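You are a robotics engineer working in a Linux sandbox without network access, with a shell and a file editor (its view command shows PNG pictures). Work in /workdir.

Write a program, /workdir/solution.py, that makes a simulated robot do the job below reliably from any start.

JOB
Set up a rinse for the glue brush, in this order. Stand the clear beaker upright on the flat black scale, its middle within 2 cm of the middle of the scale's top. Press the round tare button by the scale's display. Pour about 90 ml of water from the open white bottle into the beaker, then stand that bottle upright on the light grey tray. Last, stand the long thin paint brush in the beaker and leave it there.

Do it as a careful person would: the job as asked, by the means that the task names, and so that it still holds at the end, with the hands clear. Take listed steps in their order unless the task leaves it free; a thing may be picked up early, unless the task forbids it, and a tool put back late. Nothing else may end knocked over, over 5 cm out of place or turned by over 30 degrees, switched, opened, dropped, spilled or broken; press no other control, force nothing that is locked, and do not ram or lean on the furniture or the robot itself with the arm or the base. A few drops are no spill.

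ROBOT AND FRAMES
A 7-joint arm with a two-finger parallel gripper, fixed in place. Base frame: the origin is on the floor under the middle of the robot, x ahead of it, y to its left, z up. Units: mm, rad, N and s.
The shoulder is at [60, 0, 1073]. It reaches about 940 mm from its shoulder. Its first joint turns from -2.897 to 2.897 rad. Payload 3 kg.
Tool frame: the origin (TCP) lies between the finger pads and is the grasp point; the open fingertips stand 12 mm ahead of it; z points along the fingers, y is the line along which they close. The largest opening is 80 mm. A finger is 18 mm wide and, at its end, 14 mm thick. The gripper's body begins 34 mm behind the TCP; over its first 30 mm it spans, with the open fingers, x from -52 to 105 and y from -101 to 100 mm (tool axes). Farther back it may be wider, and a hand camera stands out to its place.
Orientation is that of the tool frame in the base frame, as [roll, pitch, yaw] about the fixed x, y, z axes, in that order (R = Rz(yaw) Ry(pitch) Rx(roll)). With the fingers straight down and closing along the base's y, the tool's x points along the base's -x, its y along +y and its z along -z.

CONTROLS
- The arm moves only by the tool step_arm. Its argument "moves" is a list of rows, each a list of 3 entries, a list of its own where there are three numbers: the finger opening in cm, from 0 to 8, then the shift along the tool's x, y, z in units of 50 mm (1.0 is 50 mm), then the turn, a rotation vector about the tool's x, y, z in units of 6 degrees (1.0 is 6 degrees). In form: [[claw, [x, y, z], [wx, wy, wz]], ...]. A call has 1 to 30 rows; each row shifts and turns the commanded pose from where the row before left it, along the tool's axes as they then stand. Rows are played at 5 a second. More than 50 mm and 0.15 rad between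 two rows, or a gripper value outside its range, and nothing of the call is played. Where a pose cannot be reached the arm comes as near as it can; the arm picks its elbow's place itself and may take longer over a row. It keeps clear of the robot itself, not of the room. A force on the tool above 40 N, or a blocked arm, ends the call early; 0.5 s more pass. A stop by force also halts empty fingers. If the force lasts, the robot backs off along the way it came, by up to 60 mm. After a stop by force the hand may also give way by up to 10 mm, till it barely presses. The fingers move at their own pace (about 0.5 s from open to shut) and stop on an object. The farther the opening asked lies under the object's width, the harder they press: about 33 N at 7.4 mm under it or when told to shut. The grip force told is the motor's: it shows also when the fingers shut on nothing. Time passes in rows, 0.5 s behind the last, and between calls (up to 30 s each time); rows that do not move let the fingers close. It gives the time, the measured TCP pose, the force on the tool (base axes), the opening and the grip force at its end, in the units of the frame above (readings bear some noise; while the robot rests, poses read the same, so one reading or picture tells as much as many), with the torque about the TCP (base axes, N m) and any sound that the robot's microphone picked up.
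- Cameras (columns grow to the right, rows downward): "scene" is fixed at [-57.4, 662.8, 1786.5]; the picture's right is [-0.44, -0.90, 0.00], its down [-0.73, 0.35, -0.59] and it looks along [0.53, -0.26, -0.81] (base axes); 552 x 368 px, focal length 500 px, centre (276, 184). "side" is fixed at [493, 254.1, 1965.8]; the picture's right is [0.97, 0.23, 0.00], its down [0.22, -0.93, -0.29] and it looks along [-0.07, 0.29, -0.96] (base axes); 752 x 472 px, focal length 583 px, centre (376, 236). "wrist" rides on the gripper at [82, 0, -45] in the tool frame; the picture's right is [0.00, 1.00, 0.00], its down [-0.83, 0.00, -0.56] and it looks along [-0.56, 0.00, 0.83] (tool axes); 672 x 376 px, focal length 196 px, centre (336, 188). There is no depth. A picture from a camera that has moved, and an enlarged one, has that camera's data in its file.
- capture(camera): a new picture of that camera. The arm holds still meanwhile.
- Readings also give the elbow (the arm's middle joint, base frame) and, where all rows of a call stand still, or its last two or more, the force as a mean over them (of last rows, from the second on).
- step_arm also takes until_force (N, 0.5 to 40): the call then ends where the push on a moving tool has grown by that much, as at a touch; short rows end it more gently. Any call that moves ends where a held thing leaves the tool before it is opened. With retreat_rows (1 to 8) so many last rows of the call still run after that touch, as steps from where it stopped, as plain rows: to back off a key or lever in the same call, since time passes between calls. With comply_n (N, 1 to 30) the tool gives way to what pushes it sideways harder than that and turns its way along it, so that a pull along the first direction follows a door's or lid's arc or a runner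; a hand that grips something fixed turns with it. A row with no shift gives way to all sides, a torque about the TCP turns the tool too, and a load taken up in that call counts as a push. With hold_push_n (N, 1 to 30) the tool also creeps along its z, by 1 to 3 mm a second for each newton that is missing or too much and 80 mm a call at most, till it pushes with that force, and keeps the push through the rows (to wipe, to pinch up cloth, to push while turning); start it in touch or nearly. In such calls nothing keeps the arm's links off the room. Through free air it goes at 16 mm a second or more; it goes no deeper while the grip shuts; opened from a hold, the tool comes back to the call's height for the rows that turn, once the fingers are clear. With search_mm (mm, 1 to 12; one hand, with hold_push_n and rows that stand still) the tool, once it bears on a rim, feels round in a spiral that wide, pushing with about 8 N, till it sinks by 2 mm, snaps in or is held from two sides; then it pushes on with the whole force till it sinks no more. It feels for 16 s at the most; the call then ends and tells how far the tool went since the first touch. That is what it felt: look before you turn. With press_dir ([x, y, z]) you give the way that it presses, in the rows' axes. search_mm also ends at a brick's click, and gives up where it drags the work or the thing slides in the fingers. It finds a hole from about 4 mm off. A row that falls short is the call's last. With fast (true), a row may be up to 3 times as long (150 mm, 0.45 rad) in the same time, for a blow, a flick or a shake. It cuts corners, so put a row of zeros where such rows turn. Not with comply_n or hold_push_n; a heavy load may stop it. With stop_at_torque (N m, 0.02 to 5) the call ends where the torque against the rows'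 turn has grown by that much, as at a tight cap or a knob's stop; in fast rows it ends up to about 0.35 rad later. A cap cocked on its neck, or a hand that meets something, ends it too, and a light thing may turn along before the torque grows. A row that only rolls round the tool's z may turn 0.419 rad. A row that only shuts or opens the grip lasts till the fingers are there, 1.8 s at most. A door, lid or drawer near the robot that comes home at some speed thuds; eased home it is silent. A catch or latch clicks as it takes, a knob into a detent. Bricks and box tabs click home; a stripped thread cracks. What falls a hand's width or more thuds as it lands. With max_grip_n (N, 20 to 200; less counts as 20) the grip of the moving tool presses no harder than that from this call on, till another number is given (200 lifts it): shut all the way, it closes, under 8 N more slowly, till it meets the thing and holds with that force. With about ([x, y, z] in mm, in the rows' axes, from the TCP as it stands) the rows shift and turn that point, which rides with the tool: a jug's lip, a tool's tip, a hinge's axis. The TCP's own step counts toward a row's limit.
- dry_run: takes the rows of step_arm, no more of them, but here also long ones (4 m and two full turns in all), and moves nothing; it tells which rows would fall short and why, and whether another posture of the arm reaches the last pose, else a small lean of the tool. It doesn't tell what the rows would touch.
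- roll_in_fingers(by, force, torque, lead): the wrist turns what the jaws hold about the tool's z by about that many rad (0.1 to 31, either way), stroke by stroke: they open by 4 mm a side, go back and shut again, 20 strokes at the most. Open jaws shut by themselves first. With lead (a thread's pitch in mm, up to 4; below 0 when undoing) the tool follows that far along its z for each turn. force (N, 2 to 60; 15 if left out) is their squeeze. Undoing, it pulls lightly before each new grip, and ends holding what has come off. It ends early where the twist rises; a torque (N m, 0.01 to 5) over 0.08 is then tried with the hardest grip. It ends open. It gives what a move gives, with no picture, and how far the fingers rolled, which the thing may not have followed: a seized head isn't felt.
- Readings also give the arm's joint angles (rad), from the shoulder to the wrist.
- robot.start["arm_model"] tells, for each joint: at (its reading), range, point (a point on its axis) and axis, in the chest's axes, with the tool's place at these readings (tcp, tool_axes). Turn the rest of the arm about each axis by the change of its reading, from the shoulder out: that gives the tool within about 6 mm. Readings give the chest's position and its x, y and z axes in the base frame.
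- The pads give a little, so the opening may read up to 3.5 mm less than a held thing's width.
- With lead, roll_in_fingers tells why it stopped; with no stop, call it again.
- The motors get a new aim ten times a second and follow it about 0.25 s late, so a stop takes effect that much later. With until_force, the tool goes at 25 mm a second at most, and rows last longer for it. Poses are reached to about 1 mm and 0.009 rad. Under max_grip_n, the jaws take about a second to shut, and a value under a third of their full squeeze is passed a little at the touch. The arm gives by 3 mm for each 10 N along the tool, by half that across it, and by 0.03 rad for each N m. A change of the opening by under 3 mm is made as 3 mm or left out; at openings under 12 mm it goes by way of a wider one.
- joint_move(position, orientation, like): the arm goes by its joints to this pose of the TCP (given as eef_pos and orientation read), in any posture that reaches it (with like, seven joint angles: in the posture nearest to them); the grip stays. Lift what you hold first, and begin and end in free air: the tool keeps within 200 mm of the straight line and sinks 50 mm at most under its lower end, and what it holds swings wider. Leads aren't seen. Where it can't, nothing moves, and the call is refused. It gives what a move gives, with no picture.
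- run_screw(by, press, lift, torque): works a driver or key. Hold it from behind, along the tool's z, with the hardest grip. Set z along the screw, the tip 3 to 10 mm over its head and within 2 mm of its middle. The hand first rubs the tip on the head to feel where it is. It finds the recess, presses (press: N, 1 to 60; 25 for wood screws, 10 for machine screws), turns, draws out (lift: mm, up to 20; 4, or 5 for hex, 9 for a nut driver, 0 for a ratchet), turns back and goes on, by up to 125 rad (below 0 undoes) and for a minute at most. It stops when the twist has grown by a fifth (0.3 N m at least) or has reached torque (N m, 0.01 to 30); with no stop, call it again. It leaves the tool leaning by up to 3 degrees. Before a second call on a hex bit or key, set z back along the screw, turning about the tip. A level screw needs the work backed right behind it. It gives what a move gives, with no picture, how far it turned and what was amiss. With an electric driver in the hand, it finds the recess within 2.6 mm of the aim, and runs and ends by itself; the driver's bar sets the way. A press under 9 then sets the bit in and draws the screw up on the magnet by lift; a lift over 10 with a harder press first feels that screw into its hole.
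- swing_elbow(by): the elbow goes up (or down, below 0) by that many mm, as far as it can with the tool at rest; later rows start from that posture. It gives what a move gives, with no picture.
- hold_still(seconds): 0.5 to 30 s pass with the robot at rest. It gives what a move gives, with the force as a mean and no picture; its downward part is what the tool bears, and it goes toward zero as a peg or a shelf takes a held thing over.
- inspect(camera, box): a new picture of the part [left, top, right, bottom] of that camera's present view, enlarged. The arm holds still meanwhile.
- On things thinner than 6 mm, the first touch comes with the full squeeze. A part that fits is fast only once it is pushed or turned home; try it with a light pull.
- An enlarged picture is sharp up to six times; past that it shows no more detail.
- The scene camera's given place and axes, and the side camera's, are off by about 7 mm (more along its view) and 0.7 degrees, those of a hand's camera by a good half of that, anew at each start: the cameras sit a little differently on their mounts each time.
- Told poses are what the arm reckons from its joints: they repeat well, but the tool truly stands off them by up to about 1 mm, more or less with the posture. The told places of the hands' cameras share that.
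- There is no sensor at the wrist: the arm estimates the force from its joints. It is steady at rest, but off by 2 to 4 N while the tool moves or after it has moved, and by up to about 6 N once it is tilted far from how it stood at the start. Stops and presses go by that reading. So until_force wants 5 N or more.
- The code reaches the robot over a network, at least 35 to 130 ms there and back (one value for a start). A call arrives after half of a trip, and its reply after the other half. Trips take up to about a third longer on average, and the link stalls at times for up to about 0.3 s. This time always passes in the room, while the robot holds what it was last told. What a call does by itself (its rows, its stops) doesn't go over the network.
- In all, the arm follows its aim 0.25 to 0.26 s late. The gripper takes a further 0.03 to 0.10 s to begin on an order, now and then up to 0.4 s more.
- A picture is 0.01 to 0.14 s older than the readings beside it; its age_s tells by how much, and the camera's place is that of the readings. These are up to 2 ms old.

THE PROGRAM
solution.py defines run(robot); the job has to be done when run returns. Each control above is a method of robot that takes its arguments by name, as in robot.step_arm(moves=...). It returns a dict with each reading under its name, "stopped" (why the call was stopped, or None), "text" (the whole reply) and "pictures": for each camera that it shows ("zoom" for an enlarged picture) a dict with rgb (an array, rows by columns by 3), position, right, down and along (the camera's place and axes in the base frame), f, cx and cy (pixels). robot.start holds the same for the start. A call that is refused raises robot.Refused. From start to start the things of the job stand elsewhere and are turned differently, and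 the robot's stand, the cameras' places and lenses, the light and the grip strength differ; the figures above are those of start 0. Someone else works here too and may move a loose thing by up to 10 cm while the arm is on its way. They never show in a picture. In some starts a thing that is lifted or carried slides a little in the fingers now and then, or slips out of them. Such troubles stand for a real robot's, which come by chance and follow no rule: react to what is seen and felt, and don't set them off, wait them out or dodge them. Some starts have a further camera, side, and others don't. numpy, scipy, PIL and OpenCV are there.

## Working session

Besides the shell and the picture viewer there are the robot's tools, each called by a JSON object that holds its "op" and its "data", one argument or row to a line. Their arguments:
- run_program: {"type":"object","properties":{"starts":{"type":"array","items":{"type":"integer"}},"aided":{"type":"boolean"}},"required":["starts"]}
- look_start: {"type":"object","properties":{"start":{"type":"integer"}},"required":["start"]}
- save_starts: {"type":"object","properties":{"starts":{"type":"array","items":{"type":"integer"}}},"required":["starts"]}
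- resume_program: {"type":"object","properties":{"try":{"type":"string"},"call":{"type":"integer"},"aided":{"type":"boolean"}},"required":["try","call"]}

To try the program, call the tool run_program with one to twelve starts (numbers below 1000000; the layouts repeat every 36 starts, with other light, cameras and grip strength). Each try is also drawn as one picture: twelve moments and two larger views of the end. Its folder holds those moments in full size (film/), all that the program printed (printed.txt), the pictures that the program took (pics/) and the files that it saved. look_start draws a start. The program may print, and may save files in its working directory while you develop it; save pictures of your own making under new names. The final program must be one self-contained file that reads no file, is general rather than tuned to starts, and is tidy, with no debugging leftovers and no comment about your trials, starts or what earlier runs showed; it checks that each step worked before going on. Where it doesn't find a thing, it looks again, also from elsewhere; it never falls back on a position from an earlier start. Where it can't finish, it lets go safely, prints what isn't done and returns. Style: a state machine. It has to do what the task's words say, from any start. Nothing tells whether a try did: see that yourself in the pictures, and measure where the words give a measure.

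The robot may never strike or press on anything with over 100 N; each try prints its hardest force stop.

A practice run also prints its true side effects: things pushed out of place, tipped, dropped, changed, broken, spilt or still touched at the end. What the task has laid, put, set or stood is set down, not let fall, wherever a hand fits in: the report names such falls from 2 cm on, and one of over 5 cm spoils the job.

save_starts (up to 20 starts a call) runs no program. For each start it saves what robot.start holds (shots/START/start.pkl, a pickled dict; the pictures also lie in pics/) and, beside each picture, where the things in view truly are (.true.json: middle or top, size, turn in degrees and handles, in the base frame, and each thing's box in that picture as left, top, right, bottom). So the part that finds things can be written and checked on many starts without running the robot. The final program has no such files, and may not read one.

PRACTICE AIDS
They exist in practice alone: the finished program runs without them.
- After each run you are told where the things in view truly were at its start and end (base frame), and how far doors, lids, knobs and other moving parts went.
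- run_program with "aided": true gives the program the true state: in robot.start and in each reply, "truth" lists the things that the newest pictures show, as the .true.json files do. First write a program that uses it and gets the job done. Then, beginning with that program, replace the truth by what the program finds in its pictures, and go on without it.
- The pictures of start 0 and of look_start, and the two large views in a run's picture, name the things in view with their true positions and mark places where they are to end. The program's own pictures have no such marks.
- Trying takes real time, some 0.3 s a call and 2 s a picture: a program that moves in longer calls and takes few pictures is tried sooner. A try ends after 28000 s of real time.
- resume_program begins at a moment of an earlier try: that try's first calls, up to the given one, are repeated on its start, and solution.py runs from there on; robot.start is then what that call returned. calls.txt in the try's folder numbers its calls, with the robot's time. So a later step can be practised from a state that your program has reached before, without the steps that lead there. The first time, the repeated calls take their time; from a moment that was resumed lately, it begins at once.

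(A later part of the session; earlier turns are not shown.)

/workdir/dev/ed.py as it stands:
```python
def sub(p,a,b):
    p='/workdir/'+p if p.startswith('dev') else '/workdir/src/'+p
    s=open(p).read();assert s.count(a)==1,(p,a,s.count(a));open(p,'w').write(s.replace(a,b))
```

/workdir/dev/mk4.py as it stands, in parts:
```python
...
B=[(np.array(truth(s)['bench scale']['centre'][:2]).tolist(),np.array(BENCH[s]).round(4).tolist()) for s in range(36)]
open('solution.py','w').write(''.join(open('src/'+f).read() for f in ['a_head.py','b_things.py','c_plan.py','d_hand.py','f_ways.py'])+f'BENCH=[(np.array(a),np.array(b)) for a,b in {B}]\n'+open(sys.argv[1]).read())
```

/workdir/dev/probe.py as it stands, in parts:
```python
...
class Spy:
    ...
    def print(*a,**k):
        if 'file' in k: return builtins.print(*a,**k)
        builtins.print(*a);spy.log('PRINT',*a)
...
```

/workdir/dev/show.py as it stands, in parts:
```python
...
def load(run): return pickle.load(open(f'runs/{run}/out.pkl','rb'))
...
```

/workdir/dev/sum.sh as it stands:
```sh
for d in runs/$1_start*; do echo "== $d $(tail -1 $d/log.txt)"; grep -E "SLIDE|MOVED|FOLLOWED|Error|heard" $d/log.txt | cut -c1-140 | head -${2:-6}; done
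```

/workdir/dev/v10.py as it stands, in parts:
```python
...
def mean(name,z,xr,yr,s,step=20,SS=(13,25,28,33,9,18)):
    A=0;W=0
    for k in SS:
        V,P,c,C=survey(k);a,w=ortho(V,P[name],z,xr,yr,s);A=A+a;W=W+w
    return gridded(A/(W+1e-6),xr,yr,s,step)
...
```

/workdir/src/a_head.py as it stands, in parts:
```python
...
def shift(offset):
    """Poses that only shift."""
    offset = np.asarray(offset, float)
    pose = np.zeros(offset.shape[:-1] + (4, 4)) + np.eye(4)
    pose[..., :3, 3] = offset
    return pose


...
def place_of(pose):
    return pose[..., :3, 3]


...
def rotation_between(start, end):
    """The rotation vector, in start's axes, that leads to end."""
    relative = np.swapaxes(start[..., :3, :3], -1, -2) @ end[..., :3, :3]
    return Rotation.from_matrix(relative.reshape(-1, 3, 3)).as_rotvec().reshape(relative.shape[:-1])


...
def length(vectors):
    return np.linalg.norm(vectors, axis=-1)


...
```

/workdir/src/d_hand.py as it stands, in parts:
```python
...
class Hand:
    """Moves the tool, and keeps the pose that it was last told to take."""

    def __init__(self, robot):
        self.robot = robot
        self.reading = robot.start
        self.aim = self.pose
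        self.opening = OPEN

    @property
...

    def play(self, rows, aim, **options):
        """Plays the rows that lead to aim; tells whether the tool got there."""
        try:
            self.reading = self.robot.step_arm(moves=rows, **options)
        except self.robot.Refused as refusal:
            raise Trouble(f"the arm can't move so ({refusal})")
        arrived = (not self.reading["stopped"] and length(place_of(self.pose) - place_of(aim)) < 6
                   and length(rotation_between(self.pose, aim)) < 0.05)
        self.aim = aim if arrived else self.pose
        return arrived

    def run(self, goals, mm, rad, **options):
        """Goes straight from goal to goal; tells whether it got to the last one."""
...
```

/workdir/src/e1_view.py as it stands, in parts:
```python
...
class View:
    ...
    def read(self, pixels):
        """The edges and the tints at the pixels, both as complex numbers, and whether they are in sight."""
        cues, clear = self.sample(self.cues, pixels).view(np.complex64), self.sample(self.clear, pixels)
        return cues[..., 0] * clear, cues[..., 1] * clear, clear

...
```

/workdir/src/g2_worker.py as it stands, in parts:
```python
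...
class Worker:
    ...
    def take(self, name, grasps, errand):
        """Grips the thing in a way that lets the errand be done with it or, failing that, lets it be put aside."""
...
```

{"op": "run_program", "data": {
  "starts": [24,38,39,41,42,43,44,46],
  "aided": true
}}

```text
start 24: the program ran to its end; ended at 271 s after 264 calls; force stops 0; side effects: none; picture: runs/024_start24/film.png
truly, at the start (base frame, mm): beaker middle [414.0, 406.0, 938.0], turned 112.0 degrees; bench scale middle [615.0, 366.0, 909.0], turned -61.0 degrees; bench scale tare button middle [567.0, 276.0, 919.0], slid to -0.0 (shut 0.0, open 2.0); rinse water bottle middle [321.0, 474.0, 974.0], turned 54.0 degrees; parts tray middle [228.0, 625.0, 905.0], turned 161.0 degrees; small paint brush middle [13.0, 663.0, 905.0], turned 127.0 degrees; lid middle [516.0, 163.0, 908.0], turned -45.0 degrees
truly, at the end (base frame, mm): beaker middle [616.0, 367.0, 956.0], turned 102.0 degrees; bench scale middle [615.0, 366.0, 909.0], turned -61.0 degrees; bench scale tare button middle [567.0, 276.0, 919.0], slid to -0.0 (shut 0.0, open 2.0); rinse water bottle middle [227.0, 625.0, 981.0], turned 64.0 degrees; parts tray middle [228.0, 625.0, 905.0], turned 161.0 degrees; small paint brush middle [590.0, 391.0, 1018.0], turned -40.0 degrees; lid middle [516.0, 163.0, 908.0], turned -45.0 degrees; purple start button middle [587.0, 643.0, 1015.0], slid to -0.0 (shut 0.0, open 3.0); cure time dial middle [523.0, 707.0, 1019.0], turned to 0.0 degrees (shut 0.0, open 110.0); curing drawer middle [548.0, 668.0, 927.0], slid to 0.0 (shut 0.0, open 115.0)
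truly, parts that move: bench scale tare button slides from 0 (shut) to 2 (open) mm: -0 at the start, -0 to 1.5 on the way, -0 at the end; purple start button slides from 0 (shut) to 3 (open) mm: -0 at the start, -0 to -0 on the way, -0 at the end; cure time dial turns from 0 (shut) to 110 (open) degrees: 0 at the start, 0 to 0 on the way, 0 at the end; curing drawer slides from 0 (shut) to 115 (open) mm: 0 at the start, 0 to 0 on the way, 0 at the end; red emergency stop button slides from 0 (shut) to 6 (open) mm: 0 at the start, 0 to 0 on the way, 0 at the end; main switch turns from 0 (shut) to 90 (open) degrees: 90 at the start, 90 to 90 on the way, 90 at the end; conveyor switch turns from 0 (shut) to 70 (open) degrees: 0 at the start, 0 to 0 on the way, 0 at the end; blue reset button slides from 0 (shut) to 3 (open) mm: -0 at the start, -0 to -0 on the way, -0 at the end
poured 90.3 g
all done

start 38: the program ran to its end; ended at 338 s after 310 calls; force stops 0; side effects: none; picture: runs/024_start38/film.png
truly, at the start (base frame, mm): beaker middle [456.0, 465.0, 938.0], turned -37.0 degrees; bench scale middle [663.0, 409.0, 909.0], turned -63.0 degrees; bench scale tare button middle [612.0, 321.0, 919.0], slid to -0.0 (shut 0.0, open 2.0); rinse water bottle middle [396.0, 219.0, 974.0], turned 86.0 degrees; parts tray middle [241.0, 642.0, 905.0], turned 133.0 degrees; small paint brush middle [202.0, 438.0, 905.0], turned -52.0 degrees; lid middle [552.0, 127.0, 908.0], turned -45.0 degrees
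truly, at the end (base frame, mm): beaker middle [664.0, 412.0, 956.0], turned 33.0 degrees; bench scale middle [663.0, 409.0, 909.0], turned -62.0 degrees; bench scale tare button middle [612.0, 321.0, 919.0], slid to -0.0 (shut 0.0, open 2.0); rinse water bottle middle [241.0, 641.0, 981.0], turned -175.0 degrees; parts tray middle [241.0, 642.0, 905.0], turned 133.0 degrees; small paint brush middle [646.0, 442.0, 1018.0], turned -62.0 degrees; purple start button middle [622.0, 608.0, 1015.0], slid to -0.0 (shut 0.0, open 3.0); lid middle [552.0, 127.0, 908.0], turned -45.0 degrees; cure time dial middle [559.0, 672.0, 1019.0], turned to 0.0 degrees (shut 0.0, open 110.0); curing drawer middle [584.0, 633.0, 927.0], slid to 0.0 (shut 0.0, open 115.0)
truly, parts that move: bench scale tare button slides from 0 (shut) to 2 (open) mm: -0 at the start, -0 to 1.5 on the way, -0 at the end; purple start button slides from 0 (shut) to 3 (open) mm: -0 at the start, -0 to -0 on the way, -0 at the end; cure time dial turns from 0 (shut) to 110 (open) degrees: 0 at the start, 0 to 0 on the way, 0 at the end; curing drawer slides from 0 (shut) to 115 (open) mm: 0 at the start, 0 to 0 on the way, 0 at the end; red emergency stop button slides from 0 (shut) to 6 (open) mm: 0 at the start, 0 to 0 on the way, 0 at the end; main switch turns from 0 (shut) to 90 (open) degrees: 90 at the start, 90 to 90 on the way, 90 at the end; conveyor switch turns from 0 (shut) to 70 (open) degrees: 0 at the start, 0 to 0 on the way, 0 at the end; blue reset button slides from 0 (shut) to 3 (open) mm: -0 at the start, -0 to -0 on the way, -0 at the end
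take_beaker: the beaker isn't where it was
poured 91.7 g
take_brush: the brush isn't where it was
all done

start 39: the program ran to its end; ended at 354 s after 308 calls; force stops 0; side effects: none; picture: runs/024_start39/film.png
truly, at the start (base frame, mm): beaker middle [432.0, 622.0, 938.0], turned 54.0 degrees; bench scale middle [663.0, 419.0, 909.0], turned 3.0 degrees; bench scale tare button middle [723.0, 336.0, 919.0], slid to -0.0 (shut 0.0, open 2.0); rinse water bottle middle [346.0, 419.0, 974.0], turned -162.0 degrees; parts tray middle [250.0, 538.0, 905.0], turned -62.0 degrees; small paint brush middle [39.0, 585.0, 905.0], turned 155.0 degrees; red emergency stop button middle [320.0, 667.0, 965.0], slid to 0.0 (shut 0.0, open 6.0); blue reset button middle [267.0, 727.0, 950.0], slid to -0.0 (shut 0.0, open 3.0); black camera button middle [232.0, 762.0, 950.0], slid to -0.0 (shut 0.0, open 3.0); white gauge button middle [196.0, 798.0, 950.0], slid to -0.0 (shut 0.0, open 3.0)
truly, at the end (base frame, mm): beaker middle [663.0, 419.0, 956.0], turned 74.0 degrees; bench scale middle [663.0, 419.0, 909.0], turned 3.0 degrees; bench scale tare button middle [723.0, 336.0, 919.0], slid to -0.0 (shut 0.0, open 2.0); rinse water bottle middle [250.0, 538.0, 981.0], turned -142.0 degrees; parts tray middle [250.0, 538.0, 905.0], turned -62.0 degrees; small paint brush middle [682.0, 389.0, 1018.0], turned 123.0 degrees; purple start button middle [622.0, 608.0, 1015.0], slid to -0.0 (shut 0.0, open 3.0); lid middle [551.0, 127.0, 908.0], turned -45.0 degrees; cure time dial middle [558.0, 672.0, 1019.0], turned to 0.0 degrees (shut 0.0, open 110.0); curing drawer middle [583.0, 633.0, 927.0], slid to 0.0 (shut 0.0, open 115.0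)
truly, parts that move: bench scale tare button slides from 0 (shut) to 2 (open) mm: -0 at the start, -0 to 1.5 on the way, -0 at the end; red emergency stop button slides from 0 (shut) to 6 (open) mm: 0 at the start, 0 to 0 on the way, 0 at the end; blue reset button slides from 0 (shut) to 3 (open) mm: -0 at the start, -0 to -0 on the way, -0 at the end; black camera button slides from 0 (shut) to 3 (open) mm: -0 at the start, -0 to -0 on the way, -0 at the end; white gauge button slides from 0 (shut) to 3 (open) mm: -0 at the start, -0 to -0 on the way, -0 at the end; purple start button slides from 0 (shut) to 3 (open) mm: -0 at the start, -0 to -0 on the way, -0 at the end; cure time dial turns from 0 (shut) to 110 (open) degrees: 0 at the start, 0 to 0 on the way, 0 at the end; curing drawer slides from 0 (shut) to 115 (open) mm: 0 at the start, 0 to 0 on the way, 0 at the end
poured 88.4 g
take_brush: the brush isn't where it was
all done

start 41: the program ran to its end; ended at 275 s after 254 calls; force stops 0; side effects: none; picture: runs/024_start41/film.png
truly, at the start (base frame, mm): beaker middle [542.0, 547.0, 938.0], turned 106.0 degrees; bench scale middle [596.0, 364.0, 909.0], turned -59.0 degrees; bench scale tare button middle [551.0, 272.0, 919.0], slid to -0.0 (shut 0.0, open 2.0); rinse water bottle middle [270.0, 387.0, 974.0], turned -106.0 degrees; parts tray middle [317.0, 568.0, 905.0], turned 33.0 degrees; small paint brush middle [119.0, 611.0, 905.0], turned 59.0 degrees; lid middle [516.0, 163.0, 908.0], turned -45.0 degrees
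truly, at the end (base frame, mm): beaker middle [597.0, 363.0, 956.0], turned 76.0 degrees; bench scale middle [596.0, 364.0, 909.0], turned -59.0 degrees; bench scale tare button middle [551.0, 272.0, 919.0], slid to -0.0 (shut 0.0, open 2.0); rinse water bottle middle [317.0, 567.0, 981.0], turned -54.0 degrees; parts tray middle [317.0, 568.0, 905.0], turned 33.0 degrees; small paint brush middle [571.0, 387.0, 1018.0], turned -42.0 degrees; lid middle [516.0, 163.0, 908.0], turned -45.0 degrees; purple start button middle [587.0, 643.0, 1015.0], slid to -0.0 (shut 0.0, open 3.0); cure time dial middle [523.0, 707.0, 1019.0], turned to 0.0 degrees (shut 0.0, open 110.0); curing drawer middle [548.0, 668.0, 927.0], slid to 0.0 (shut 0.0, open 115.0)
truly, parts that move: bench scale tare button slides from 0 (shut) to 2 (open) mm: -0 at the start, -0 to 1.5 on the way, -0 at the end; purple start button slides from 0 (shut) to 3 (open) mm: -0 at the start, -0 to -0 on the way, -0 at the end; cure time dial turns from 0 (shut) to 110 (open) degrees: 0 at the start, 0 to 0 on the way, 0 at the end; curing drawer slides from 0 (shut) to 115 (open) mm: 0 at the start, 0 to 0 on the way, 0 at the end; red emergency stop button slides from 0 (shut) to 6 (open) mm: 0 at the start, 0 to 0 on the way, 0 at the end; main switch turns from 0 (shut) to 90 (open) degrees: 90 at the start, 90 to 90 on the way, 90 at the end; blue reset button slides from 0 (shut) to 3 (open) mm: -0 at the start, -0 to -0 on the way, -0 at the end; conveyor switch turns from 0 (shut) to 70 (open) degrees: 0 at the start, 0 to 0 on the way, 0 at the end
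poured 91.9 g
all done

start 42: the program ran to its end; ended at 295 s after 297 calls; force stops 0; side effects: none; picture: runs/024_start42/film.png
truly, at the start (base frame, mm): beaker middle [380.0, 409.0, 938.0], turned 151.0 degrees; bench scale middle [711.0, 363.0, 909.0], turned 0.0 degrees; bench scale tare button middle [766.0, 277.0, 919.0], slid to -0.0 (shut 0.0, open 2.0); rinse water bottle middle [435.0, 325.0, 974.0], turned 140.0 degrees; parts tray middle [177.0, 684.0, 905.0], turned 136.0 degrees; small paint brush middle [189.0, 472.0, 905.0], turned -45.0 degrees
truly, at the end (base frame, mm): beaker middle [713.0, 361.0, 956.0], turned -18.0 degrees; bench scale middle [711.0, 363.0, 909.0], turned 0.0 degrees; bench scale tare button middle [766.0, 277.0, 919.0], slid to -0.0 (shut 0.0, open 2.0); rinse water bottle middle [175.0, 684.0, 981.0], turned -150.0 degrees; parts tray middle [177.0, 684.0, 905.0], turned 136.0 degrees; small paint brush middle [697.0, 393.0, 1018.0], turned -60.0 degrees; lid middle [587.0, 163.0, 908.0], turned -45.0 degrees; purple start button middle [658.0, 643.0, 1015.0], slid to -0.0 (shut 0.0, open 3.0)
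truly, parts that move: bench scale tare button slides from 0 (shut) to 2 (open) mm: -0 at the start, -0 to 1.4 on the way, -0 at the end; purple start button slides from 0 (shut) to 3 (open) mm: -0 at the start, -0 to -0 on the way, -0 at the end; cure time dial turns from 0 (shut) to 110 (open) degrees: 0 at the start, 0 to 0 on the way, 0 at the end; red emergency stop button slides from 0 (shut) to 6 (open) mm: 0 at the start, 0 to 0 on the way, 0 at the end; main switch turns from 0 (shut) to 90 (open) degrees: 90 at the start, 90 to 90 on the way, 90 at the end; blue reset button slides from 0 (shut) to 3 (open) mm: -0 at the start, -0 to -0 on the way, -0 at the end; conveyor switch turns from 0 (shut) to 70 (open) degrees: 0 at the start, 0 to 0 on the way, 0 at the end; curing drawer slides from 0 (shut) to 115 (open) mm: 0 at the start, 0 to 0 on the way, 0 at the end
poured 92.2 g
all done

start 43: the program ran to its end; ended at 328 s after 331 calls; force stops 0; side effects: none; picture: runs/024_start43/film.png
truly, at the start (base frame, mm): beaker middle [319.0, 506.0, 938.0], turned 140.0 degrees; bench scale middle [675.0, 340.0, 909.0], turned -5.0 degrees; bench scale tare button middle [722.0, 250.0, 919.0], slid to -0.0 (shut 0.0, open 2.0); rinse water bottle middle [374.0, 292.0, 974.0], turned -123.0 degrees; parts tray middle [228.0, 443.0, 905.0], turned 152.0 degrees; small paint brush middle [128.0, 522.0, 905.0], turned -125.0 degrees; red emergency stop button middle [249.0, 667.0, 965.0], slid to 0.0 (shut 0.0, open 6.0); blue reset button middle [196.0, 727.0, 950.0], slid to -0.0 (shut 0.0, open 3.0); black camera button middle [161.0, 762.0, 950.0], slid to -0.0 (shut 0.0, open 3.0); white gauge button middle [126.0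, 798.0, 950.0], slid to -0.0 (shut 0.0, open 3.0); conveyor switch middle [256.0, 744.0, 954.0], turned to 0.0 degrees (shut 0.0, open 70.0); main switch middle [298.0, 702.0, 954.0], turned to 90.0 degrees (shut 0.0, open 90.0); transfer switch middle [213.0, 786.0, 954.0], turned to 0.0 degrees (shut 0.0, open 70.0)
truly, at the end (base frame, mm): beaker middle [675.0, 343.0, 956.0], turned 90.0 degrees; bench scale middle [675.0, 340.0, 909.0], turned -5.0 degrees; bench scale tare button middle [722.0, 250.0, 919.0], slid to -0.0 (shut 0.0, open 2.0); rinse water bottle middle [227.0, 444.0, 981.0], turned -125.0 degrees; parts tray middle [228.0, 443.0, 905.0], turned 152.0 degrees; small paint brush middle [691.0, 311.0, 1018.0], turned 115.0 degrees; lid middle [481.0, 127.0, 908.0], turned -45.0 degrees; purple start button middle [551.0, 608.0, 1015.0], slid to -0.0 (shut 0.0, open 3.0); cure time dial middle [488.0, 672.0, 1019.0], turned to 0.0 degrees (shut 0.0, open 110.0)
truly, parts that move: bench scale tare button slides from 0 (shut) to 2 (open) mm: -0 at the start, -0 to 1.4 on the way, -0 at the end; red emergency stop button slides from 0 (shut) to 6 (open) mm: 0 at the start, 0 to 0 on the way, 0 at the end; blue reset button slides from 0 (shut) to 3 (open) mm: -0 at the start, -0 to -0 on the way, -0 at the end; black camera button slides from 0 (shut) to 3 (open) mm: -0 at the start, -0 to -0 on the way, -0 at the end; white gauge button slides from 0 (shut) to 3 (open) mm: -0 at the start, -0 to -0 on the way, -0 at the end; conveyor switch turns from 0 (shut) to 70 (open) degrees: 0 at the start, 0 to 0 on the way, 0 at the end; main switch turns from 0 (shut) to 90 (open) degrees: 90 at the start, 90 to 90 on the way, 90 at the end; transfer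 switch turns from 0 (shut) to 70 (open) degrees: 0 at the start, 0 to 0 on the way, 0 at the end
poured 90.4 g
all done

start 44: the program ran to its end; ended at 442 s after 412 calls; force stops 0; side effects: none; picture: runs/024_start44/film.png
truly, at the start (base frame, mm): beaker middle [542.0, 450.0, 938.0], turned 170.0 degrees; bench scale middle [717.0, 308.0, 909.0], turned -44.0 degrees; bench scale tare button middle [697.0, 208.0, 919.0], slid to -0.0 (shut 0.0, open 2.0); rinse water bottle middle [233.0, 434.0, 974.0], turned 37.0 degrees; parts tray middle [333.0, 494.0, 905.0], turned 158.0 degrees; small paint brush middle [52.0, 581.0, 905.0], turned -75.0 degrees; lid middle [516.0, 92.0, 908.0], turned -45.0 degrees
truly, at the end (base frame, mm): beaker middle [716.0, 310.0, 956.0], turned 141.0 degrees; bench scale middle [717.0, 308.0, 909.0], turned -44.0 degrees; bench scale tare button middle [697.0, 208.0, 919.0], slid to -0.0 (shut 0.0, open 2.0); rinse water bottle middle [334.0, 493.0, 981.0], turned 68.0 degrees; parts tray middle [333.0, 494.0, 905.0], turned 158.0 degrees; small paint brush middle [733.0, 278.0, 1018.0], turned 119.0 degrees; lid middle [516.0, 92.0, 908.0], turned -45.0 degrees; purple start button middle [587.0, 573.0, 1015.0], slid to -0.0 (shut 0.0, open 3.0); cure time dial middle [523.0, 636.0, 1019.0], turned to 0.0 degrees (shut 0.0, open 110.0)
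truly, parts that move: bench scale tare button slides from 0 (shut) to 2 (open) mm: -0 at the start, -0 to 1.6 on the way, -0 at the end; purple start button slides from 0 (shut) to 3 (open) mm: -0 at the start, -0 to -0 on the way, -0 at the end; cure time dial turns from 0 (shut) to 110 (open) degrees: 0 at the start, 0 to 0 on the way, 0 at the end; curing drawer slides from 0 (shut) to 115 (open) mm: 0 at the start, 0 to 0 on the way, 0 at the end; red emergency stop button slides from 0 (shut) to 6 (open) mm: 0 at the start, 0 to 0 on the way, 0 at the end; main switch turns from 0 (shut) to 90 (open) degrees: 90 at the start, 90 to 90 on the way, 90 at the end; conveyor switch turns from 0 (shut) to 70 (open) degrees: 0 at the start, 0 to 0 on the way, 0 at the end; blue reset button slides from 0 (shut) to 3 (open) mm: -0 at the start, -0 to -0 on the way, -0 at the end
poured 91.2 g
place_brush: the arm stopped short (None)
place_brush: the brush has swivelled in the fingers
place_brush: the brush has swivelled in the fingers
all done

start 46: the program ran to its end; ended at 324 s after 329 calls; force stops 0; side effects: none; picture: runs/024_start46/film.png
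truly, at the start (base frame, mm): beaker middle [541.0, 408.0, 938.0], turned 100.0 degrees; bench scale middle [692.0, 245.0, 909.0], turned 1.0 degrees; bench scale tare button middle [749.0, 160.0, 919.0], slid to -0.0 (shut 0.0, open 2.0); rinse water bottle middle [407.0, 298.0, 974.0], turned 179.0 degrees; parts tray middle [305.0, 409.0, 905.0], turned 30.0 degrees; small paint brush middle [117.0, 565.0, 905.0], turned -41.0 degrees; lid middle [587.0, 92.0, 908.0], turned -45.0 degrees
truly, at the end (base frame, mm): beaker middle [692.0, 246.0, 956.0], turned 71.0 degrees; bench scale middle [692.0, 245.0, 909.0], turned 1.0 degrees; bench scale tare button middle [749.0, 160.0, 919.0], slid to -0.0 (shut 0.0, open 2.0); rinse water bottle middle [306.0, 407.0, 981.0], turned 67.0 degrees; parts tray middle [305.0, 409.0, 905.0], turned 30.0 degrees; small paint brush middle [672.0, 276.0, 1017.0], turned -55.0 degrees; lid middle [587.0, 92.0, 908.0], turned -45.0 degrees; purple start button middle [658.0, 573.0, 1015.0], slid to -0.0 (shut 0.0, open 3.0)
truly, parts that move: bench scale tare button slides from 0 (shut) to 2 (open) mm: -0 at the start, -0 to 1.5 on the way, -0 at the end; purple start button slides from 0 (shut) to 3 (open) mm: -0 at the start, -0 to -0 on the way, -0 at the end; cure time dial turns from 0 (shut) to 110 (open) degrees: 0 at the start, 0 to 0 on the way, 0 at the end; red emergency stop button slides from 0 (shut) to 6 (open) mm: 0 at the start, 0 to 0 on the way, 0 at the end; curing drawer slides from 0 (shut) to 115 (open) mm: 0 at the start, 0 to 0 on the way, 0 at the end; main switch turns from 0 (shut) to 90 (open) degrees: 90 at the start, 90 to 90 on the way, 90 at the end; conveyor switch turns from 0 (shut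) to 70 (open) degrees: 0 at the start, 0 to 0 on the way, 0 at the end; blue reset button slides from 0 (shut) to 3 (open) mm: -0 at the start, -0 to -0 on the way, -0 at the end
poured 92.7 g
place_brush: the arm stopped short (stopped in row 3: the held thing left the tool; the commanded pose is now the measured one)
all done
```

```bash
cd /workdir; sh dev/sum.sh 024 10; sed -n '/STATE take_brush/,$p' runs/024_start44/log.txt | grep -v "  watch" | cut -c1-200; python - <<'E'
import pickle,numpy as np
C=pickle.load(open('runs/024_start44/calls.pkl','rb'))
for c in C:
    if c['held']=='brush' and c['name']!='capture':
        b=c['T'].get('brush')
        print(c['n'],c['state'][:6],c['eef_pos'],c['orientation'],c['gripper_width'],np.round(c['joint angles'],1),'| brush',b['centre'],b['yaw'],b['tilt'])
E
```

```text
== runs/024_start24 [264 270s] END cpu 53
[55 93s] heard: click
== runs/024_start38 [310 338s] END cpu 61
[76 124s] heard: click
[228 248s] TRUTH MOVED brush [202.0, 438.0, 905.0] -52.0 -> [253.0, 463.0, 905.0] -40.0 tilt 54
== runs/024_start39 [308 354s] END cpu 63
[63 108s] heard: click
[208 241s] TRUTH MOVED brush [39.0, 585.0, 905.0] 155.0 -> [66.0, 675.0, 905.0] 133.0 tilt 0
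== runs/024_start41 [254 274s] END cpu 57
[55 102s] heard: click
== runs/024_start42 [297 295s] END cpu 53
[71 107s] heard: click
== runs/024_start43 [331 328s] END cpu 60
[63 106s] heard: click
== runs/024_start44 [412 442s] END cpu 63
[57 95s] heard: click
[176 179s] TRUE SLIDE bottle [1.1 0.5 2.8] total [1.1 0.5 2.8] tilt 49 z 1010.0 w 58.1
[295 302s]   FOLLOWED [ 6.4 -0.   0.3] 14.0deg err [-0.2  1.6 -0.7] tilt 14.0/14
[328 345s]   FOLLOWED [ 4.2 -0.   0.2] 12.0deg err [ 0.5  0.  -0.3] tilt 12.1/13
== runs/024_start46 [329 324s] END cpu 60
[55 94s] heard: click
[91 130s] TRUE SLIDE bottle [-2.5  0.1  0.1] total [-2.5  0.1  0.1] tilt 0 z 1011.0 w 59.4
[230 226s] TRUE SLIDE brush [-34.1  10.   75.3] total [-34.1  10.   75.3] tilt 73 z 906.0 w 0.0
[231 228s] TRUE SLIDE brush [-0.4 -0.7  2.1] total [-34.4   9.3  77.4] tilt 72 z 904.0 w 0.0
[232 229s] TRUE SLIDE brush [-17.   -0.2  36.3] total [-51.4   9.1 113.7] tilt 72 z 904.0 w 0.0
[200 204s] STATE take_brush cpu 41
[211 222s] STATE place_brush cpu 44
[254 253s] PRINT place_brush: the arm stopped short (None)
[254 253s] STATE recover cpu 48
[271 269s] STOP step_arm stopped in row 28: the force on the tool changed by as much as was asked; the commanded pose now lies on the r [612.3, 159.4, 915.0] [-0.7, 0.6, -0.3] 6.3
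[283 286s]   locate  scale 0.67 True
[283 286s]   locate  beaker 0.49 True
[283 286s]   locate  brush 0.31 True
[283 286s]   errs beaker [ 1.1 -1.5] scale [ 0.1 -0.5] 0.0 bottle [-0.7  0.2] tray [ 0.3 -0.8] -0.4 brush [ 0.3 -2.5] 0.8 corr [-3.3  0.8 -5.3]
[283 286s] STATE take_brush cpu 49
[293 301s] STATE place_brush cpu 51
[295 302s]   FOLLOWED [ 6.4 -0.   0.3] 14.0deg err [-0.2  1.6 -0.7] tilt 14.0/14
[295 302s] PRINT place_brush: the brush has swivelled in the fingers
[295 302s] STATE recover cpu 52
[304 313s] STOP step_arm stopped in row 27: the force on the tool changed by as much as was asked; the commanded pose now lies on the r [626.7, 132.5, 915.3] [-0.1, -0.5, -0.7] 5.2
[316 330s]   locate  scale 0.67 True
[316 330s]   locate  beaker 0.48 True
[316 330s]   locate  brush 0.31 True
[316 330s]   errs beaker [ 1.1 -1.5] scale [ 0.1 -0.5] 0.0 bottle [-0.7  0.2] tray [ 0.3 -0.8] -0.4 brush [-0.5 -1.4] -0.4 corr [-3.3  0.8 -5.3]
[316 330s] STATE take_brush cpu 52
[326 344s] STATE place_brush cpu 55
[328 345s]   FOLLOWED [ 4.2 -0.   0.2] 12.0deg err [ 0.5  0.  -0.3] tilt 12.1/13
[328 345s] PRINT place_brush: the brush has swivelled in the fingers
[328 345s] STATE recover cpu 55
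[337 356s] STOP step_arm stopped in row 26: the force on the tool changed by as much as was asked; the commanded pose now lies on the r [624.1, 132.1, 915.3] [-0.2, 1.1, 0.2] 5.2
[349 373s]   locate  scale 0.67 True
[349 373s]   locate  beaker 0.49 True
[349 373s]   locate  brush 0.31 True
[349 373s]   errs beaker [ 1.1 -1.5] scale [ 0.1 -0.5] 0.0 bottle [-0.7  0.2] tray [ 0.3 -0.8] -0.4 brush [1.1 0.5] -0.3 corr [-3.3  0.8 -5.3]
[349 373s] STATE take_brush cpu 56
[359 387s] STATE place_brush cpu 58
[393 414s] STATE check cpu 59
[403 429s]   locate  tray 0.28/0.33 True
[403 429s]   locate  bottle 0.53 True
[412 442s]   locate  scale 0.64 True
[412 442s]   locate  beaker 0.33 True
[412 442s]   locate  brush 0.22/0.25 True
[412 442s] PRINT all done
[412 442s]   errs beaker [-3.4 -2.8] scale [ 0.1 -0.5] 0.0 bottle [-0.7  0.2] tray [ 0.3 -0.8] -0.4 brush [-1.3 -0.6] 1.5 corr [-3.3  0.8 -5.3]
[412 442s] END cpu 63
212 place_ [50.0, 595.2, 959.0] [3.14, -0.435, -1.33] 5.9 [ 1.5  0.5  0.2  1.6 -0.2  1.5 -0.1] | brush [54.0, 581.0, 949.0] -76.0 6
214 place_ [50.2, 595.2, 1004.6] [3.14, -0.435, -1.33] 5.9 [ 1.5  0.5  0.2  1.5 -0.2  1.6 -0.1] | brush [54.0, 581.0, 995.0] -76.0 6
216 place_ [50.0, 595.2, 1049.6] [3.138, -0.435, -1.33] 5.9 [ 1.5  0.5  0.2  1.5 -0.2  1.7 -0.1] | brush [54.0, 581.0, 1040.0] -76.0 6
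218 place_ [49.8, 595.4, 1095.2] [3.14, -0.435, -1.33] 5.9 [ 1.5  0.4  0.2  1.4 -0.2  1.8 -0.1] | brush [53.0, 581.0, 1085.0] -76.0 6
220 place_ [89.8, 575.4, 1094.1] [3.142, -0.436, -1.49] 5.9 [ 1.4  0.4  0.2  1.5 -0.1  1.7 -0.1] | brush [91.0, 561.0, 1084.0] -85.0 6
222 place_ [130.9, 555.4, 1094.8] [3.135, -0.435, -1.653] 5.9 [ 1.3  0.3  0.1  1.5 -0.   1.7 -0. ] | brush [130.0, 541.0, 1085.0] -94.0 6
224 place_ [170.6, 534.9, 1094.2] [3.138, -0.436, -1.824] 5.9 [1.3 0.3 0.1 1.6 0.  1.7 0.1] | brush [167.0, 521.0, 1084.0] -104.0 6
226 place_ [211.0, 515.7, 1094.6] [3.14, -0.436, -1.991] 5.9 [1.2 0.2 0.1 1.7 0.  1.7 0.1] | brush [205.0, 502.0, 1085.0] -114.0 6
228 place_ [251.1, 495.4, 1093.2] [3.138, -0.44, -2.156] 5.9 [1.2 0.2 0.  1.7 0.1 1.7 0.2] | brush [243.0, 483.0, 1083.0] -123.0 6
230 place_ [291.3, 475.4, 1093.9] [3.14, -0.435, -2.32] 6.3 [ 1.1  0.2 -0.   1.7  0.1  1.7  0.2] | brush [281.0, 465.0, 1084.0] -133.0 3
232 place_ [332.0, 455.5, 1093.2] [3.136, -0.438, -2.482] 6.3 [ 1.1  0.2 -0.2  1.7  0.2  1.7  0.3] | brush [320.0, 446.0, 1083.0] -142.0 3
234 place_ [372.5, 436.3, 1092.5] [3.14, -0.44, -2.653] 6.3 [ 1.1  0.2 -0.2  1.7  0.2  1.6  0.3] | brush [359.0, 429.0, 1082.0] -152.0 3
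236 place_ [412.7, 415.6, 1092.8] [3.136, -0.437, -2.815] 6.3 [ 1.   0.2 -0.2  1.7  0.2  1.6  0.4] | brush [399.0, 411.0, 1083.0] -161.0 3
238 place_ [452.1, 395.4, 1092.7] [3.14, -0.438, -2.979] 6.3 [ 0.9  0.3 -0.3  1.6  0.3  1.6  0.5] | brush [438.0, 393.0, 1083.0] -171.0 3
240 place_ [492.4, 375.6, 1092.1] [3.142, -0.44, 3.131] 6.3 [ 0.9  0.3 -0.3  1.6  0.3  1.6  0.5] | brush [478.0, 376.0, 1082.0] 179.0 3
242 place_ [533.3, 355.4, 1092.3] [3.136, -0.44, 2.967] 6.3 [ 0.8  0.3 -0.3  1.5  0.4  1.6  0.6] | brush [519.0, 358.0, 1082.0] 170.0 3
244 place_ [572.7, 335.7, 1091.3] [3.141, -0.44, 2.803] 6.3 [ 0.8  0.4 -0.4  1.5  0.4  1.6  0.7] | brush [559.0, 341.0, 1081.0] 161.0 3
246 place_ [613.5, 315.6, 1091.3] [3.136, -0.442, 2.637] 6.3 [ 0.7  0.5 -0.4  1.4  0.5  1.6  0.8] | brush [600.0, 323.0, 1081.0] 151.0 2
248 place_ [653.8, 295.3, 1091.6] [3.136, -0.44, 2.475] 6.3 [ 0.7  0.6 -0.4  1.3  0.6  1.6  0.9] | brush [642.0, 305.0, 1081.0] 142.0 2
250 place_ [693.7, 274.7, 1091.1] [3.136, -0.443, 2.304] 6.3 [ 0.6  0.6 -0.5  1.2  0.6  1.6  1. ] | brush [683.0, 286.0, 1081.0] 132.0 2
252 place_ [734.0, 254.7, 1091.0] [3.141, -0.438, 2.138] 6.3 [ 0.5  0.7 -0.5  1.   0.7  1.7  1.1] | brush [726.0, 268.0, 1081.0] 123.0 2
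254 place_ [747.5, 247.9, 1090.4] [-3.14, -0.436, 2.084] 6.3 [ 0.5  0.8 -0.5  0.9  0.7  1.7  1.2] | brush [740.0, 262.0, 1080.0] 119.0 3
255 recove [747.1, 248.4, 1049.5] [-3.142, -0.438, 2.077] 6.3 [ 0.5  0.8 -0.4  1.1  0.7  1.6  1.1] | brush [740.0, 262.0, 1039.0] 119.0 2
257 recove [747.2, 248.8, 1021.1] [-3.142, -0.438, 2.077] 6.3 [ 0.5  0.8 -0.4  1.1  0.7  1.5  1.1] | brush [740.0, 262.0, 1011.0] 119.0 2
259 recove [709.5, 224.2, 1020.8] [-3.14, -0.438, 2.077] 6.3 [ 0.6  0.6 -0.5  1.4  0.7  1.4  1. ] | brush [702.0, 238.0, 1011.0] 119.0 2
261 recove [673.5, 200.2, 1020.6] [-3.14, -0.438, 2.077] 6.3 [ 0.6  0.5 -0.5  1.6  0.7  1.4  1. ] | brush [666.0, 214.0, 1011.0] 119.0 2
263 recove [636.0, 174.8, 1020.9] [-3.142, -0.438, 2.075] 6.3 [ 0.7  0.3 -0.6  1.8  0.6  1.3  0.9] | brush [629.0, 189.0, 1011.0] 119.0 2
265 recove [611.8, 159.4, 1020.7] [-3.142, -0.438, 2.077] 6.3 [ 0.7  0.3 -0.6  1.9  0.6  1.3  0.9] | brush [604.0, 173.0, 1010.0] 119.0 2
267 recove [612.0, 159.0, 978.4] [-3.14, -0.438, 2.075] 6.3 [ 0.7  0.3 -0.6  2.   0.6  1.2  0.9] | brush [605.0, 173.0, 968.0] 119.0 2
269 recove [611.8, 159.3, 951.5] [-3.142, -0.438, 2.077] 6.3 [ 0.7  0.4 -0.5  2.   0.7  1.1  0.8] | brush [604.0, 173.0, 941.0] 119.0 2
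271 recove [612.3, 159.4, 915.0] [-3.14, -0.438, 2.077] 6.3 [ 0.7  0.4 -0.5  2.   0.7  1.1  0.8] | brush [605.0, 173.0, 905.0] 119.0 2
294 place_ [624.2, 136.8, 956.7] [-3.14, -0.431, 2.087] 5.2 [-0.5  0.4  0.7  2.   0.2  1.   1.1] | brush [604.0, 172.0, 937.0] 120.0 14
296 recove [624.0, 137.1, 988.2] [-3.14, -0.431, 2.087] 5.2 [-0.5  0.3  0.7  1.9  0.2  1.1  1.1] | brush [604.0, 172.0, 969.0] 120.0 14
298 recove [623.9, 136.9, 952.8] [-3.133, -0.674, 2.084] 5.2 [-0.6  0.5  0.7  1.9  0.3  1.2  1. ] | brush [602.0, 175.0, 944.0] 120.0 1
300 recove [626.3, 132.9, 952.2] [-3.133, -0.672, 2.085] 5.2 [-0.6  0.5  0.7  1.9  0.3  1.2  1. ] | brush [604.0, 171.0, 943.0] 120.0 1
302 recove [626.4, 132.6, 949.5] [-3.131, -0.672, 2.085] 5.2 [-0.6  0.5  0.7  1.9  0.3  1.2  1. ] | brush [605.0, 170.0, 940.0] 120.0 1
304 recove [626.7, 132.5, 915.3] [-3.131, -0.672, 2.085] 5.2 [-0.5  0.6  0.7  1.9  0.3  1.1  1. ] | brush [605.0, 170.0, 906.0] 120.0 1
327 place_ [622.1, 136.1, 957.3] [-3.14, -0.439, 2.084] 5.2 [-0.5  0.4  0.7  2.   0.2  1.   1.1] | brush [604.0, 169.0, 939.0] 120.0 13
329 recove [622.1, 136.4, 983.9] [-3.14, -0.439, 2.084] 5.2 [-0.5  0.3  0.7  1.9  0.2  1.1  1.1] | brush [603.0, 169.0, 966.0] 120.0 13
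331 recove [621.9, 137.0, 953.1] [-3.14, -0.651, 2.089] 5.2 [-0.6  0.5  0.7  1.9  0.3  1.2  1. ] | brush [602.0, 172.0, 943.0] 120.0 2
333 recove [624.1, 132.4, 952.5] [-3.14, -0.651, 2.087] 5.2 [-0.6  0.5  0.7  1.9  0.3  1.2  1. ] | brush [604.0, 168.0, 943.0] 120.0 2
335 recove [624.1, 132.6, 949.9] [-3.142, -0.651, 2.089] 5.2 [-0.6  0.5  0.7  1.9  0.3  1.2  1. ] | brush [604.0, 168.0, 940.0] 120.0 2
337 recove [624.1, 132.1, 915.3] [-3.142, -0.651, 2.089] 5.2 [-0.5  0.6  0.7  1.9  0.3  1.1  1. ] | brush [604.0, 168.0, 906.0] 120.0 2
360 place_ [623.7, 134.3, 956.9] [3.141, -0.438, 2.086] 5.2 [-0.5  0.4  0.7  2.   0.2  1.   1.1] | brush [604.0, 168.0, 947.0] 120.0 1
362 place_ [623.7, 134.3, 983.9] [3.141, -0.438, 2.086] 5.2 [-0.5  0.4  0.7  1.9  0.2  1.1  1.1] | brush [604.0, 168.0, 974.0] 120.0 1
364 place_ [655.8, 156.1, 1004.6] [3.141, -0.438, 2.086] 5.2 [-0.4  0.4  0.7  1.8  0.2  1.2  1.2] | brush [636.0, 190.0, 994.0] 120.0 1
366 place_ [687.7, 178.6, 1024.5] [3.141, -0.438, 2.086] 5.2 [-0.4  0.5  0.7  1.6  0.1  1.2  1.3] | brush [668.0, 212.0, 1014.0] 120.0 1
368 place_ [719.7, 200.2, 1044.8] [3.141, -0.438, 2.086] 5.2 [-0.3  0.6  0.6  1.4  0.1  1.3  1.3] | brush [700.0, 234.0, 1035.0] 120.0 1
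370 place_ [750.6, 222.5, 1064.8] [-3.14, -0.438, 2.086] 5.2 [-0.2  0.8  0.6  1.1  0.   1.5  1.4] | brush [732.0, 256.0, 1055.0] 120.0 1
372 place_ [761.6, 229.0, 1071.1] [-3.14, -0.438, 2.084] 5.2 [-0.1  0.8  0.6  0.9  0.   1.5  1.4] | brush [742.0, 263.0, 1061.0] 120.0 1
374 place_ [759.6, 233.3, 1091.2] [-3.136, -0.204, 2.082] 5.2 [-0.   0.8  0.5  1.  -0.1  1.5  1.4] | brush [742.0, 264.0, 1072.0] 120.0 14
376 place_ [756.6, 238.0, 1111.2] [-3.14, 0.033, 2.082] 5.2 [ 0.1  0.7  0.4  1.  -0.3  1.5  1.5] | brush [742.0, 264.0, 1084.0] 120.0 27
378 place_ [753.9, 242.8, 1131.9] [3.14, 0.271, 2.08] 5.2 [ 0.2  0.6  0.4  1.  -0.5  1.5  1.6] | brush [743.0, 263.0, 1099.0] 119.0 41
380 place_ [752.2, 246.4, 1152.0] [-3.142, 0.501, 2.087] 5.2 [ 0.3  0.6  0.4  1.1 -0.7  1.5  1.6] | brush [745.0, 259.0, 1114.0] 120.0 54
382 place_ [749.8, 251.1, 1171.4] [3.14, 0.74, 2.086] 5.2 [ 0.4  0.6  0.3  1.1 -0.9  1.6  1.7] | brush [747.0, 256.0, 1132.0] 120.0 68
384 place_ [749.1, 252.4, 1178.5] [3.137, 0.817, 2.082] 5.2 [ 0.4  0.6  0.3  1.1 -1.   1.6  1.7] | brush [748.0, 255.0, 1138.0] 119.0 72
386 place_ [742.3, 264.4, 1137.7] [3.137, 0.819, 2.082] 5.2 [ 0.4  0.6  0.3  1.2 -1.   1.5  1.8] | brush [741.0, 266.0, 1098.0] 119.0 72
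388 place_ [737.0, 271.7, 1112.1] [3.135, 0.818, 2.082] 5.2 [ 0.4  0.6  0.3  1.2 -1.   1.5  1.8] | brush [736.0, 274.0, 1072.0] 119.0 72
390 place_ [731.4, 283.4, 1068.9] [3.136, 0.817, 2.082] 5.2 [ 0.4  0.6  0.2  1.3 -1.   1.5  1.9] | brush [730.0, 285.0, 1029.0] 119.0 72
391 place_ [737.3, 272.6, 1063.2] [-3.141, 0.693, 2.087] 5.2 [ 0.4  0.6  0.3  1.3 -0.9  1.4  1.9] | brush [734.0, 279.0, 1024.0] 120.0 65
```

```bash
cd /workdir; python - <<'E'
import pickle,numpy as np,glob
w=lambda a:(a+np.pi)%(2*np.pi)-np.pi
for d in sorted(glob.glob('runs/02[24]_*')):
    C=pickle.load(open(d+'/calls.pkl','rb'))
    for i,c in enumerate(C):
        if c['name']=='joint_move' and c['state']=='take_brush' and C[i+1]['name']!='joint_move':
            L=[x for x in C[i+1:i+40] if x['name']=='step_arm' and abs(x['orientation'][1]+.436)<.02 and not x['stopped']]
            if len(L)>8 and abs(c['orientation'][1]+.436)<.02:
                o=np.array([x['orientation'] for x in L])
                print(d[5:],'after joint_move %.4f %.4f'%(w(c['orientation'][0]-np.pi),c['orientation'][1]+.4363),' later %.4f %.4f'%(w(o[:,0]-np.pi).mean(),o[:,1].mean()+.4363),len(L))
print([l for x in C if x['stopped'] for l in [x['stopped']]][:3])
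print([x['text'] for x in C if x['name']=='joint_move'][-1])
E
```

```text
022_start12 after joint_move -0.0036 -0.0017  later 0.0027 0.0012 19
022_start15 after joint_move 0.0036 -0.0037  later -0.0044 0.0031 20
022_start16 after joint_move 0.0016 0.0013  later 0.0012 -0.0001 18
022_start19 after joint_move -0.0046 0.0043  later 0.0014 -0.0015 16
022_start19 after joint_move 0.0006 -0.0017  later 0.0001 -0.0008 16
022_start20 after joint_move 0.0016 -0.0017  later -0.0040 0.0021 20
022_start23 after joint_move 0.0036 -0.0017  later -0.0044 0.0039 18
022_start24 after joint_move -0.0004 0.0013  later -0.0001 0.0010 11
022_start24 after joint_move 0.0036 0.0003  later -0.0025 -0.0013 20
022_start26 after joint_move 0.0016 0.0003  later -0.0013 -0.0008 17
024_start24 after joint_move 0.0036 0.0003  later -0.0026 -0.0003 20
024_start38 after joint_move 0.0046 0.0053  later -0.0010 -0.0006 16
024_start38 after joint_move -0.0006 0.0013  later 0.0007 -0.0001 16
024_start41 after joint_move 0.0016 0.0013  later 0.0017 0.0001 20
024_start42 after joint_move -0.0006 0.0053  later 0.0010 -0.0065 19
024_start43 after joint_move -0.0036 0.0023  later 0.0058 -0.0021 20
024_start44 after joint_move 0.0016 -0.0027  later -0.0023 -0.0002 20
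024_start44 after joint_move -0.0016 -0.0017  later 0.0011 0.0015 10
024_start44 after joint_move -0.0036 0.0033  later 0.0004 -0.0029 10
024_start44 after joint_move -0.0036 0.0013  later -0.0003 -0.0015 12
024_start46 after joint_move 0.0016 0.0023  later -0.0011 -0.0011 17
024_start46 after joint_move -0.0016 0.0023  later -0.0014 -0.0004 20
["stopped in row 16: the force on the tool changed by as much as was asked; the commanded pose now lies on the row's line, as far along as the tool got", "stopped in row 12: the force on the tool changed by as much as was asked; the commanded pose now lies on the row's line, as far along as the tool got", "stopped in row 24: the force on the tool changed by as much as was asked; the commanded pose now lies on the row's line, as far along as the tool got"]
t: 322.6
eef_pos: [600.8, 209.3, 1210.0]
orientation: [-3.14, -0.262, 2.288]
contact_force: [-0.2, 0.1, -0.7]
moment: [-0.06, 0.05, 0.02]
gripper_width: 79.6
grip_force: 0.1
joint angles: [-0.398, 0.173, 0.757, 1.543, 0.127, 1.567, 1.204]
elbow: [185.9, 7.8, 1373.8]
chest position: [-0.1, -0.1, 1073.1]
chest axes: [[1.0, 0.0, 0.0], [0.0, 1.0, 0.0], [0.0, 0.0, 1.0]]
```

```bash
cd /workdir; cat > /tmp/e.py <<'E'
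exec(open('dev/ed.py').read())
sub('d_hand.py','''    """Moves the tool, and keeps the pose that it was last told to take."""''','''    """Moves the tool, and keeps its aim: the pose that it was last told to take, kept from drifting."""''')
sub('d_hand.py','''    def play(self, rows, aim, **options):
''','''    def settle(self, aim):
        """Takes the new aim if the tool has got there, else the tool's pose; tells which."""
        miss = place_of(self.pose) - place_of(aim)
        arrived = not self.reading["stopped"] and length(miss) < 6 and length(rotation_between(self.pose, aim)) < 0.05
        self.aim = shift(miss / 2) @ aim if arrived else self.pose
        return arrived

    def play(self, rows, aim, **options):
''')
sub('d_hand.py','''        arrived = (not self.reading["stopped"] and length(place_of(self.pose) - place_of(aim)) < 6
                   and length(rotation_between(self.pose, aim)) < 0.05)
        self.aim = aim if arrived else self.pose
        return arrived

    def run''','''        return self.settle(aim)

    def run''')
sub('d_hand.py','''        self.aim = self.pose
        return True
''','''        self.settle(pose)
        return True
''')
E
python /tmp/e.py; cat dev/t11.py; time python dev/t11.py
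```

```text
exec(open('dev/t4.py').read().split("if __name__")[0])
for s in map(int,sys.argv[1:]):
    st=start(s);P=places(s);pl=Planner(Arm(st),P);q=np.array(st['joint angles'])
    P['beaker']=raised(P['scale'],18);P['bottle']=raised(P['tray'],7);t=time.time()
    try:
        r=plan_pick(pl,q,'brush',brush_grasps,lambda r:lean_in(r,P['beaker']));W=r.places[0];g=inv(r.grips[0])
        print(s,f"c{r.cost[0]:.1f} g{r.gap[0]:.0f} z{W[4,2,3]-900:.0f} x{g[0,3]:.0f} slant {np.degrees(np.arcsin(g[0,2])):.0f} cam {np.sign(g[0,0])} turn {np.degrees(length(rotation_between(W[4],W[5]))):.0f} {time.time()-t:.0f}s",flush=True)
    except Trouble as e: print(s,e)
real	0m0.488s
user	0m0.544s
sys	0m0.053s
```

```bash
cd /workdir; (python dev/t11.py $(seq 0 17) > /tmp/a.txt &  python dev/t11.py $(seq 18 35) > /tmp/b.txt; wait); cat /tmp/a.txt /tmp/b.txt | paste - - 
```

```text
0 c4.6 g33 z70 x-14 slant 25 cam 1.0 turn 17 2s	1 c9.8 g25 z180 x-14 slant 25 cam 1.0 turn 30 2s
2 c4.6 g33 z70 x-14 slant 25 cam 1.0 turn 8 2s	3 c9.6 g25 z180 x-14 slant 25 cam 1.0 turn 24 2s
4 c9.0 g35 z180 x-14 slant 25 cam 1.0 turn 60 2s	5 c10.7 g25 z180 x-14 slant 25 cam 1.0 turn 99 2s
6 c5.1 g33 z70 x-14 slant 25 cam 1.0 turn 15 2s	7 c10.5 g24 z180 x-38 slant 25 cam 1.0 turn 115 2s
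8 c9.7 g25 z180 x-14 slant 25 cam 1.0 turn 5 2s	9 c15.2 g16 z180 x-38 slant -25 cam -1.0 turn 10 4s
10 c9.7 g25 z180 x-14 slant 25 cam 1.0 turn 19 2s	11 c11.1 g25 z180 x-14 slant 25 cam 1.0 turn 161 2s
12 c9.9 g25 z180 x-14 slant 25 cam 1.0 turn 12 2s	13 c9.5 g25 z180 x-14 slant 25 cam 1.0 turn 105 2s
14 c13.8 g16 z180 x-14 slant -5 cam -1.0 turn 9 2s	15 c10.3 g35 z180 x-14 slant 25 cam 1.0 turn 134 2s
16 c4.3 g33 z70 x-14 slant 25 cam 1.0 turn 75 2s	17 c10.8 g19 z180 x-14 slant 5 cam 1.0 turn 48 2s
18 c6.1 g18 z70 x-14 slant 25 cam 1.0 turn 136 3s	19 c4.6 g29 z70 x-14 slant 25 cam 1.0 turn 70 3s
20 c9.7 g25 z180 x-14 slant 25 cam 1.0 turn 1 2s	21 c11.0 g33 z180 x-62 slant 25 cam 1.0 turn 35 2s
22 c9.3 g25 z180 x-14 slant 25 cam 1.0 turn 27 1s	23 c5.1 g33 z70 x-14 slant 25 cam 1.0 turn 28 3s
24 c11.6 g23 z180 x-14 slant 20 cam -1.0 turn 17 2s	25 c6.4 g16 z70 x-14 slant 25 cam 1.0 turn 10 3s
26 c4.5 g33 z70 x-14 slant 25 cam 1.0 turn 54 2s	27 c15.3 g16 z180 x-38 slant -25 cam -1.0 turn 1 1s
28 c7.5 g15 z70 x-14 slant 25 cam 1.0 turn 94 2s	29 c6.5 g28 z70 x-62 slant 25 cam 1.0 turn 91 2s
30 c6.9 g19 z70 x-14 slant 5 cam 1.0 turn 25 2s	31 c10.5 g21 z180 x-14 slant 25 cam 1.0 turn 20 1s
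32 c12.1 g16 z70 x-38 slant -25 cam -1.0 turn 76 6s	33 c4.5 g33 z70 x-14 slant 25 cam 1.0 turn 23 2s
34 c10.3 g26 z180 x-14 slant 25 cam 1.0 turn 77 2s	35 c5.3 g23 z70 x-14 slant 25 cam 1.0 turn 7 2s
```

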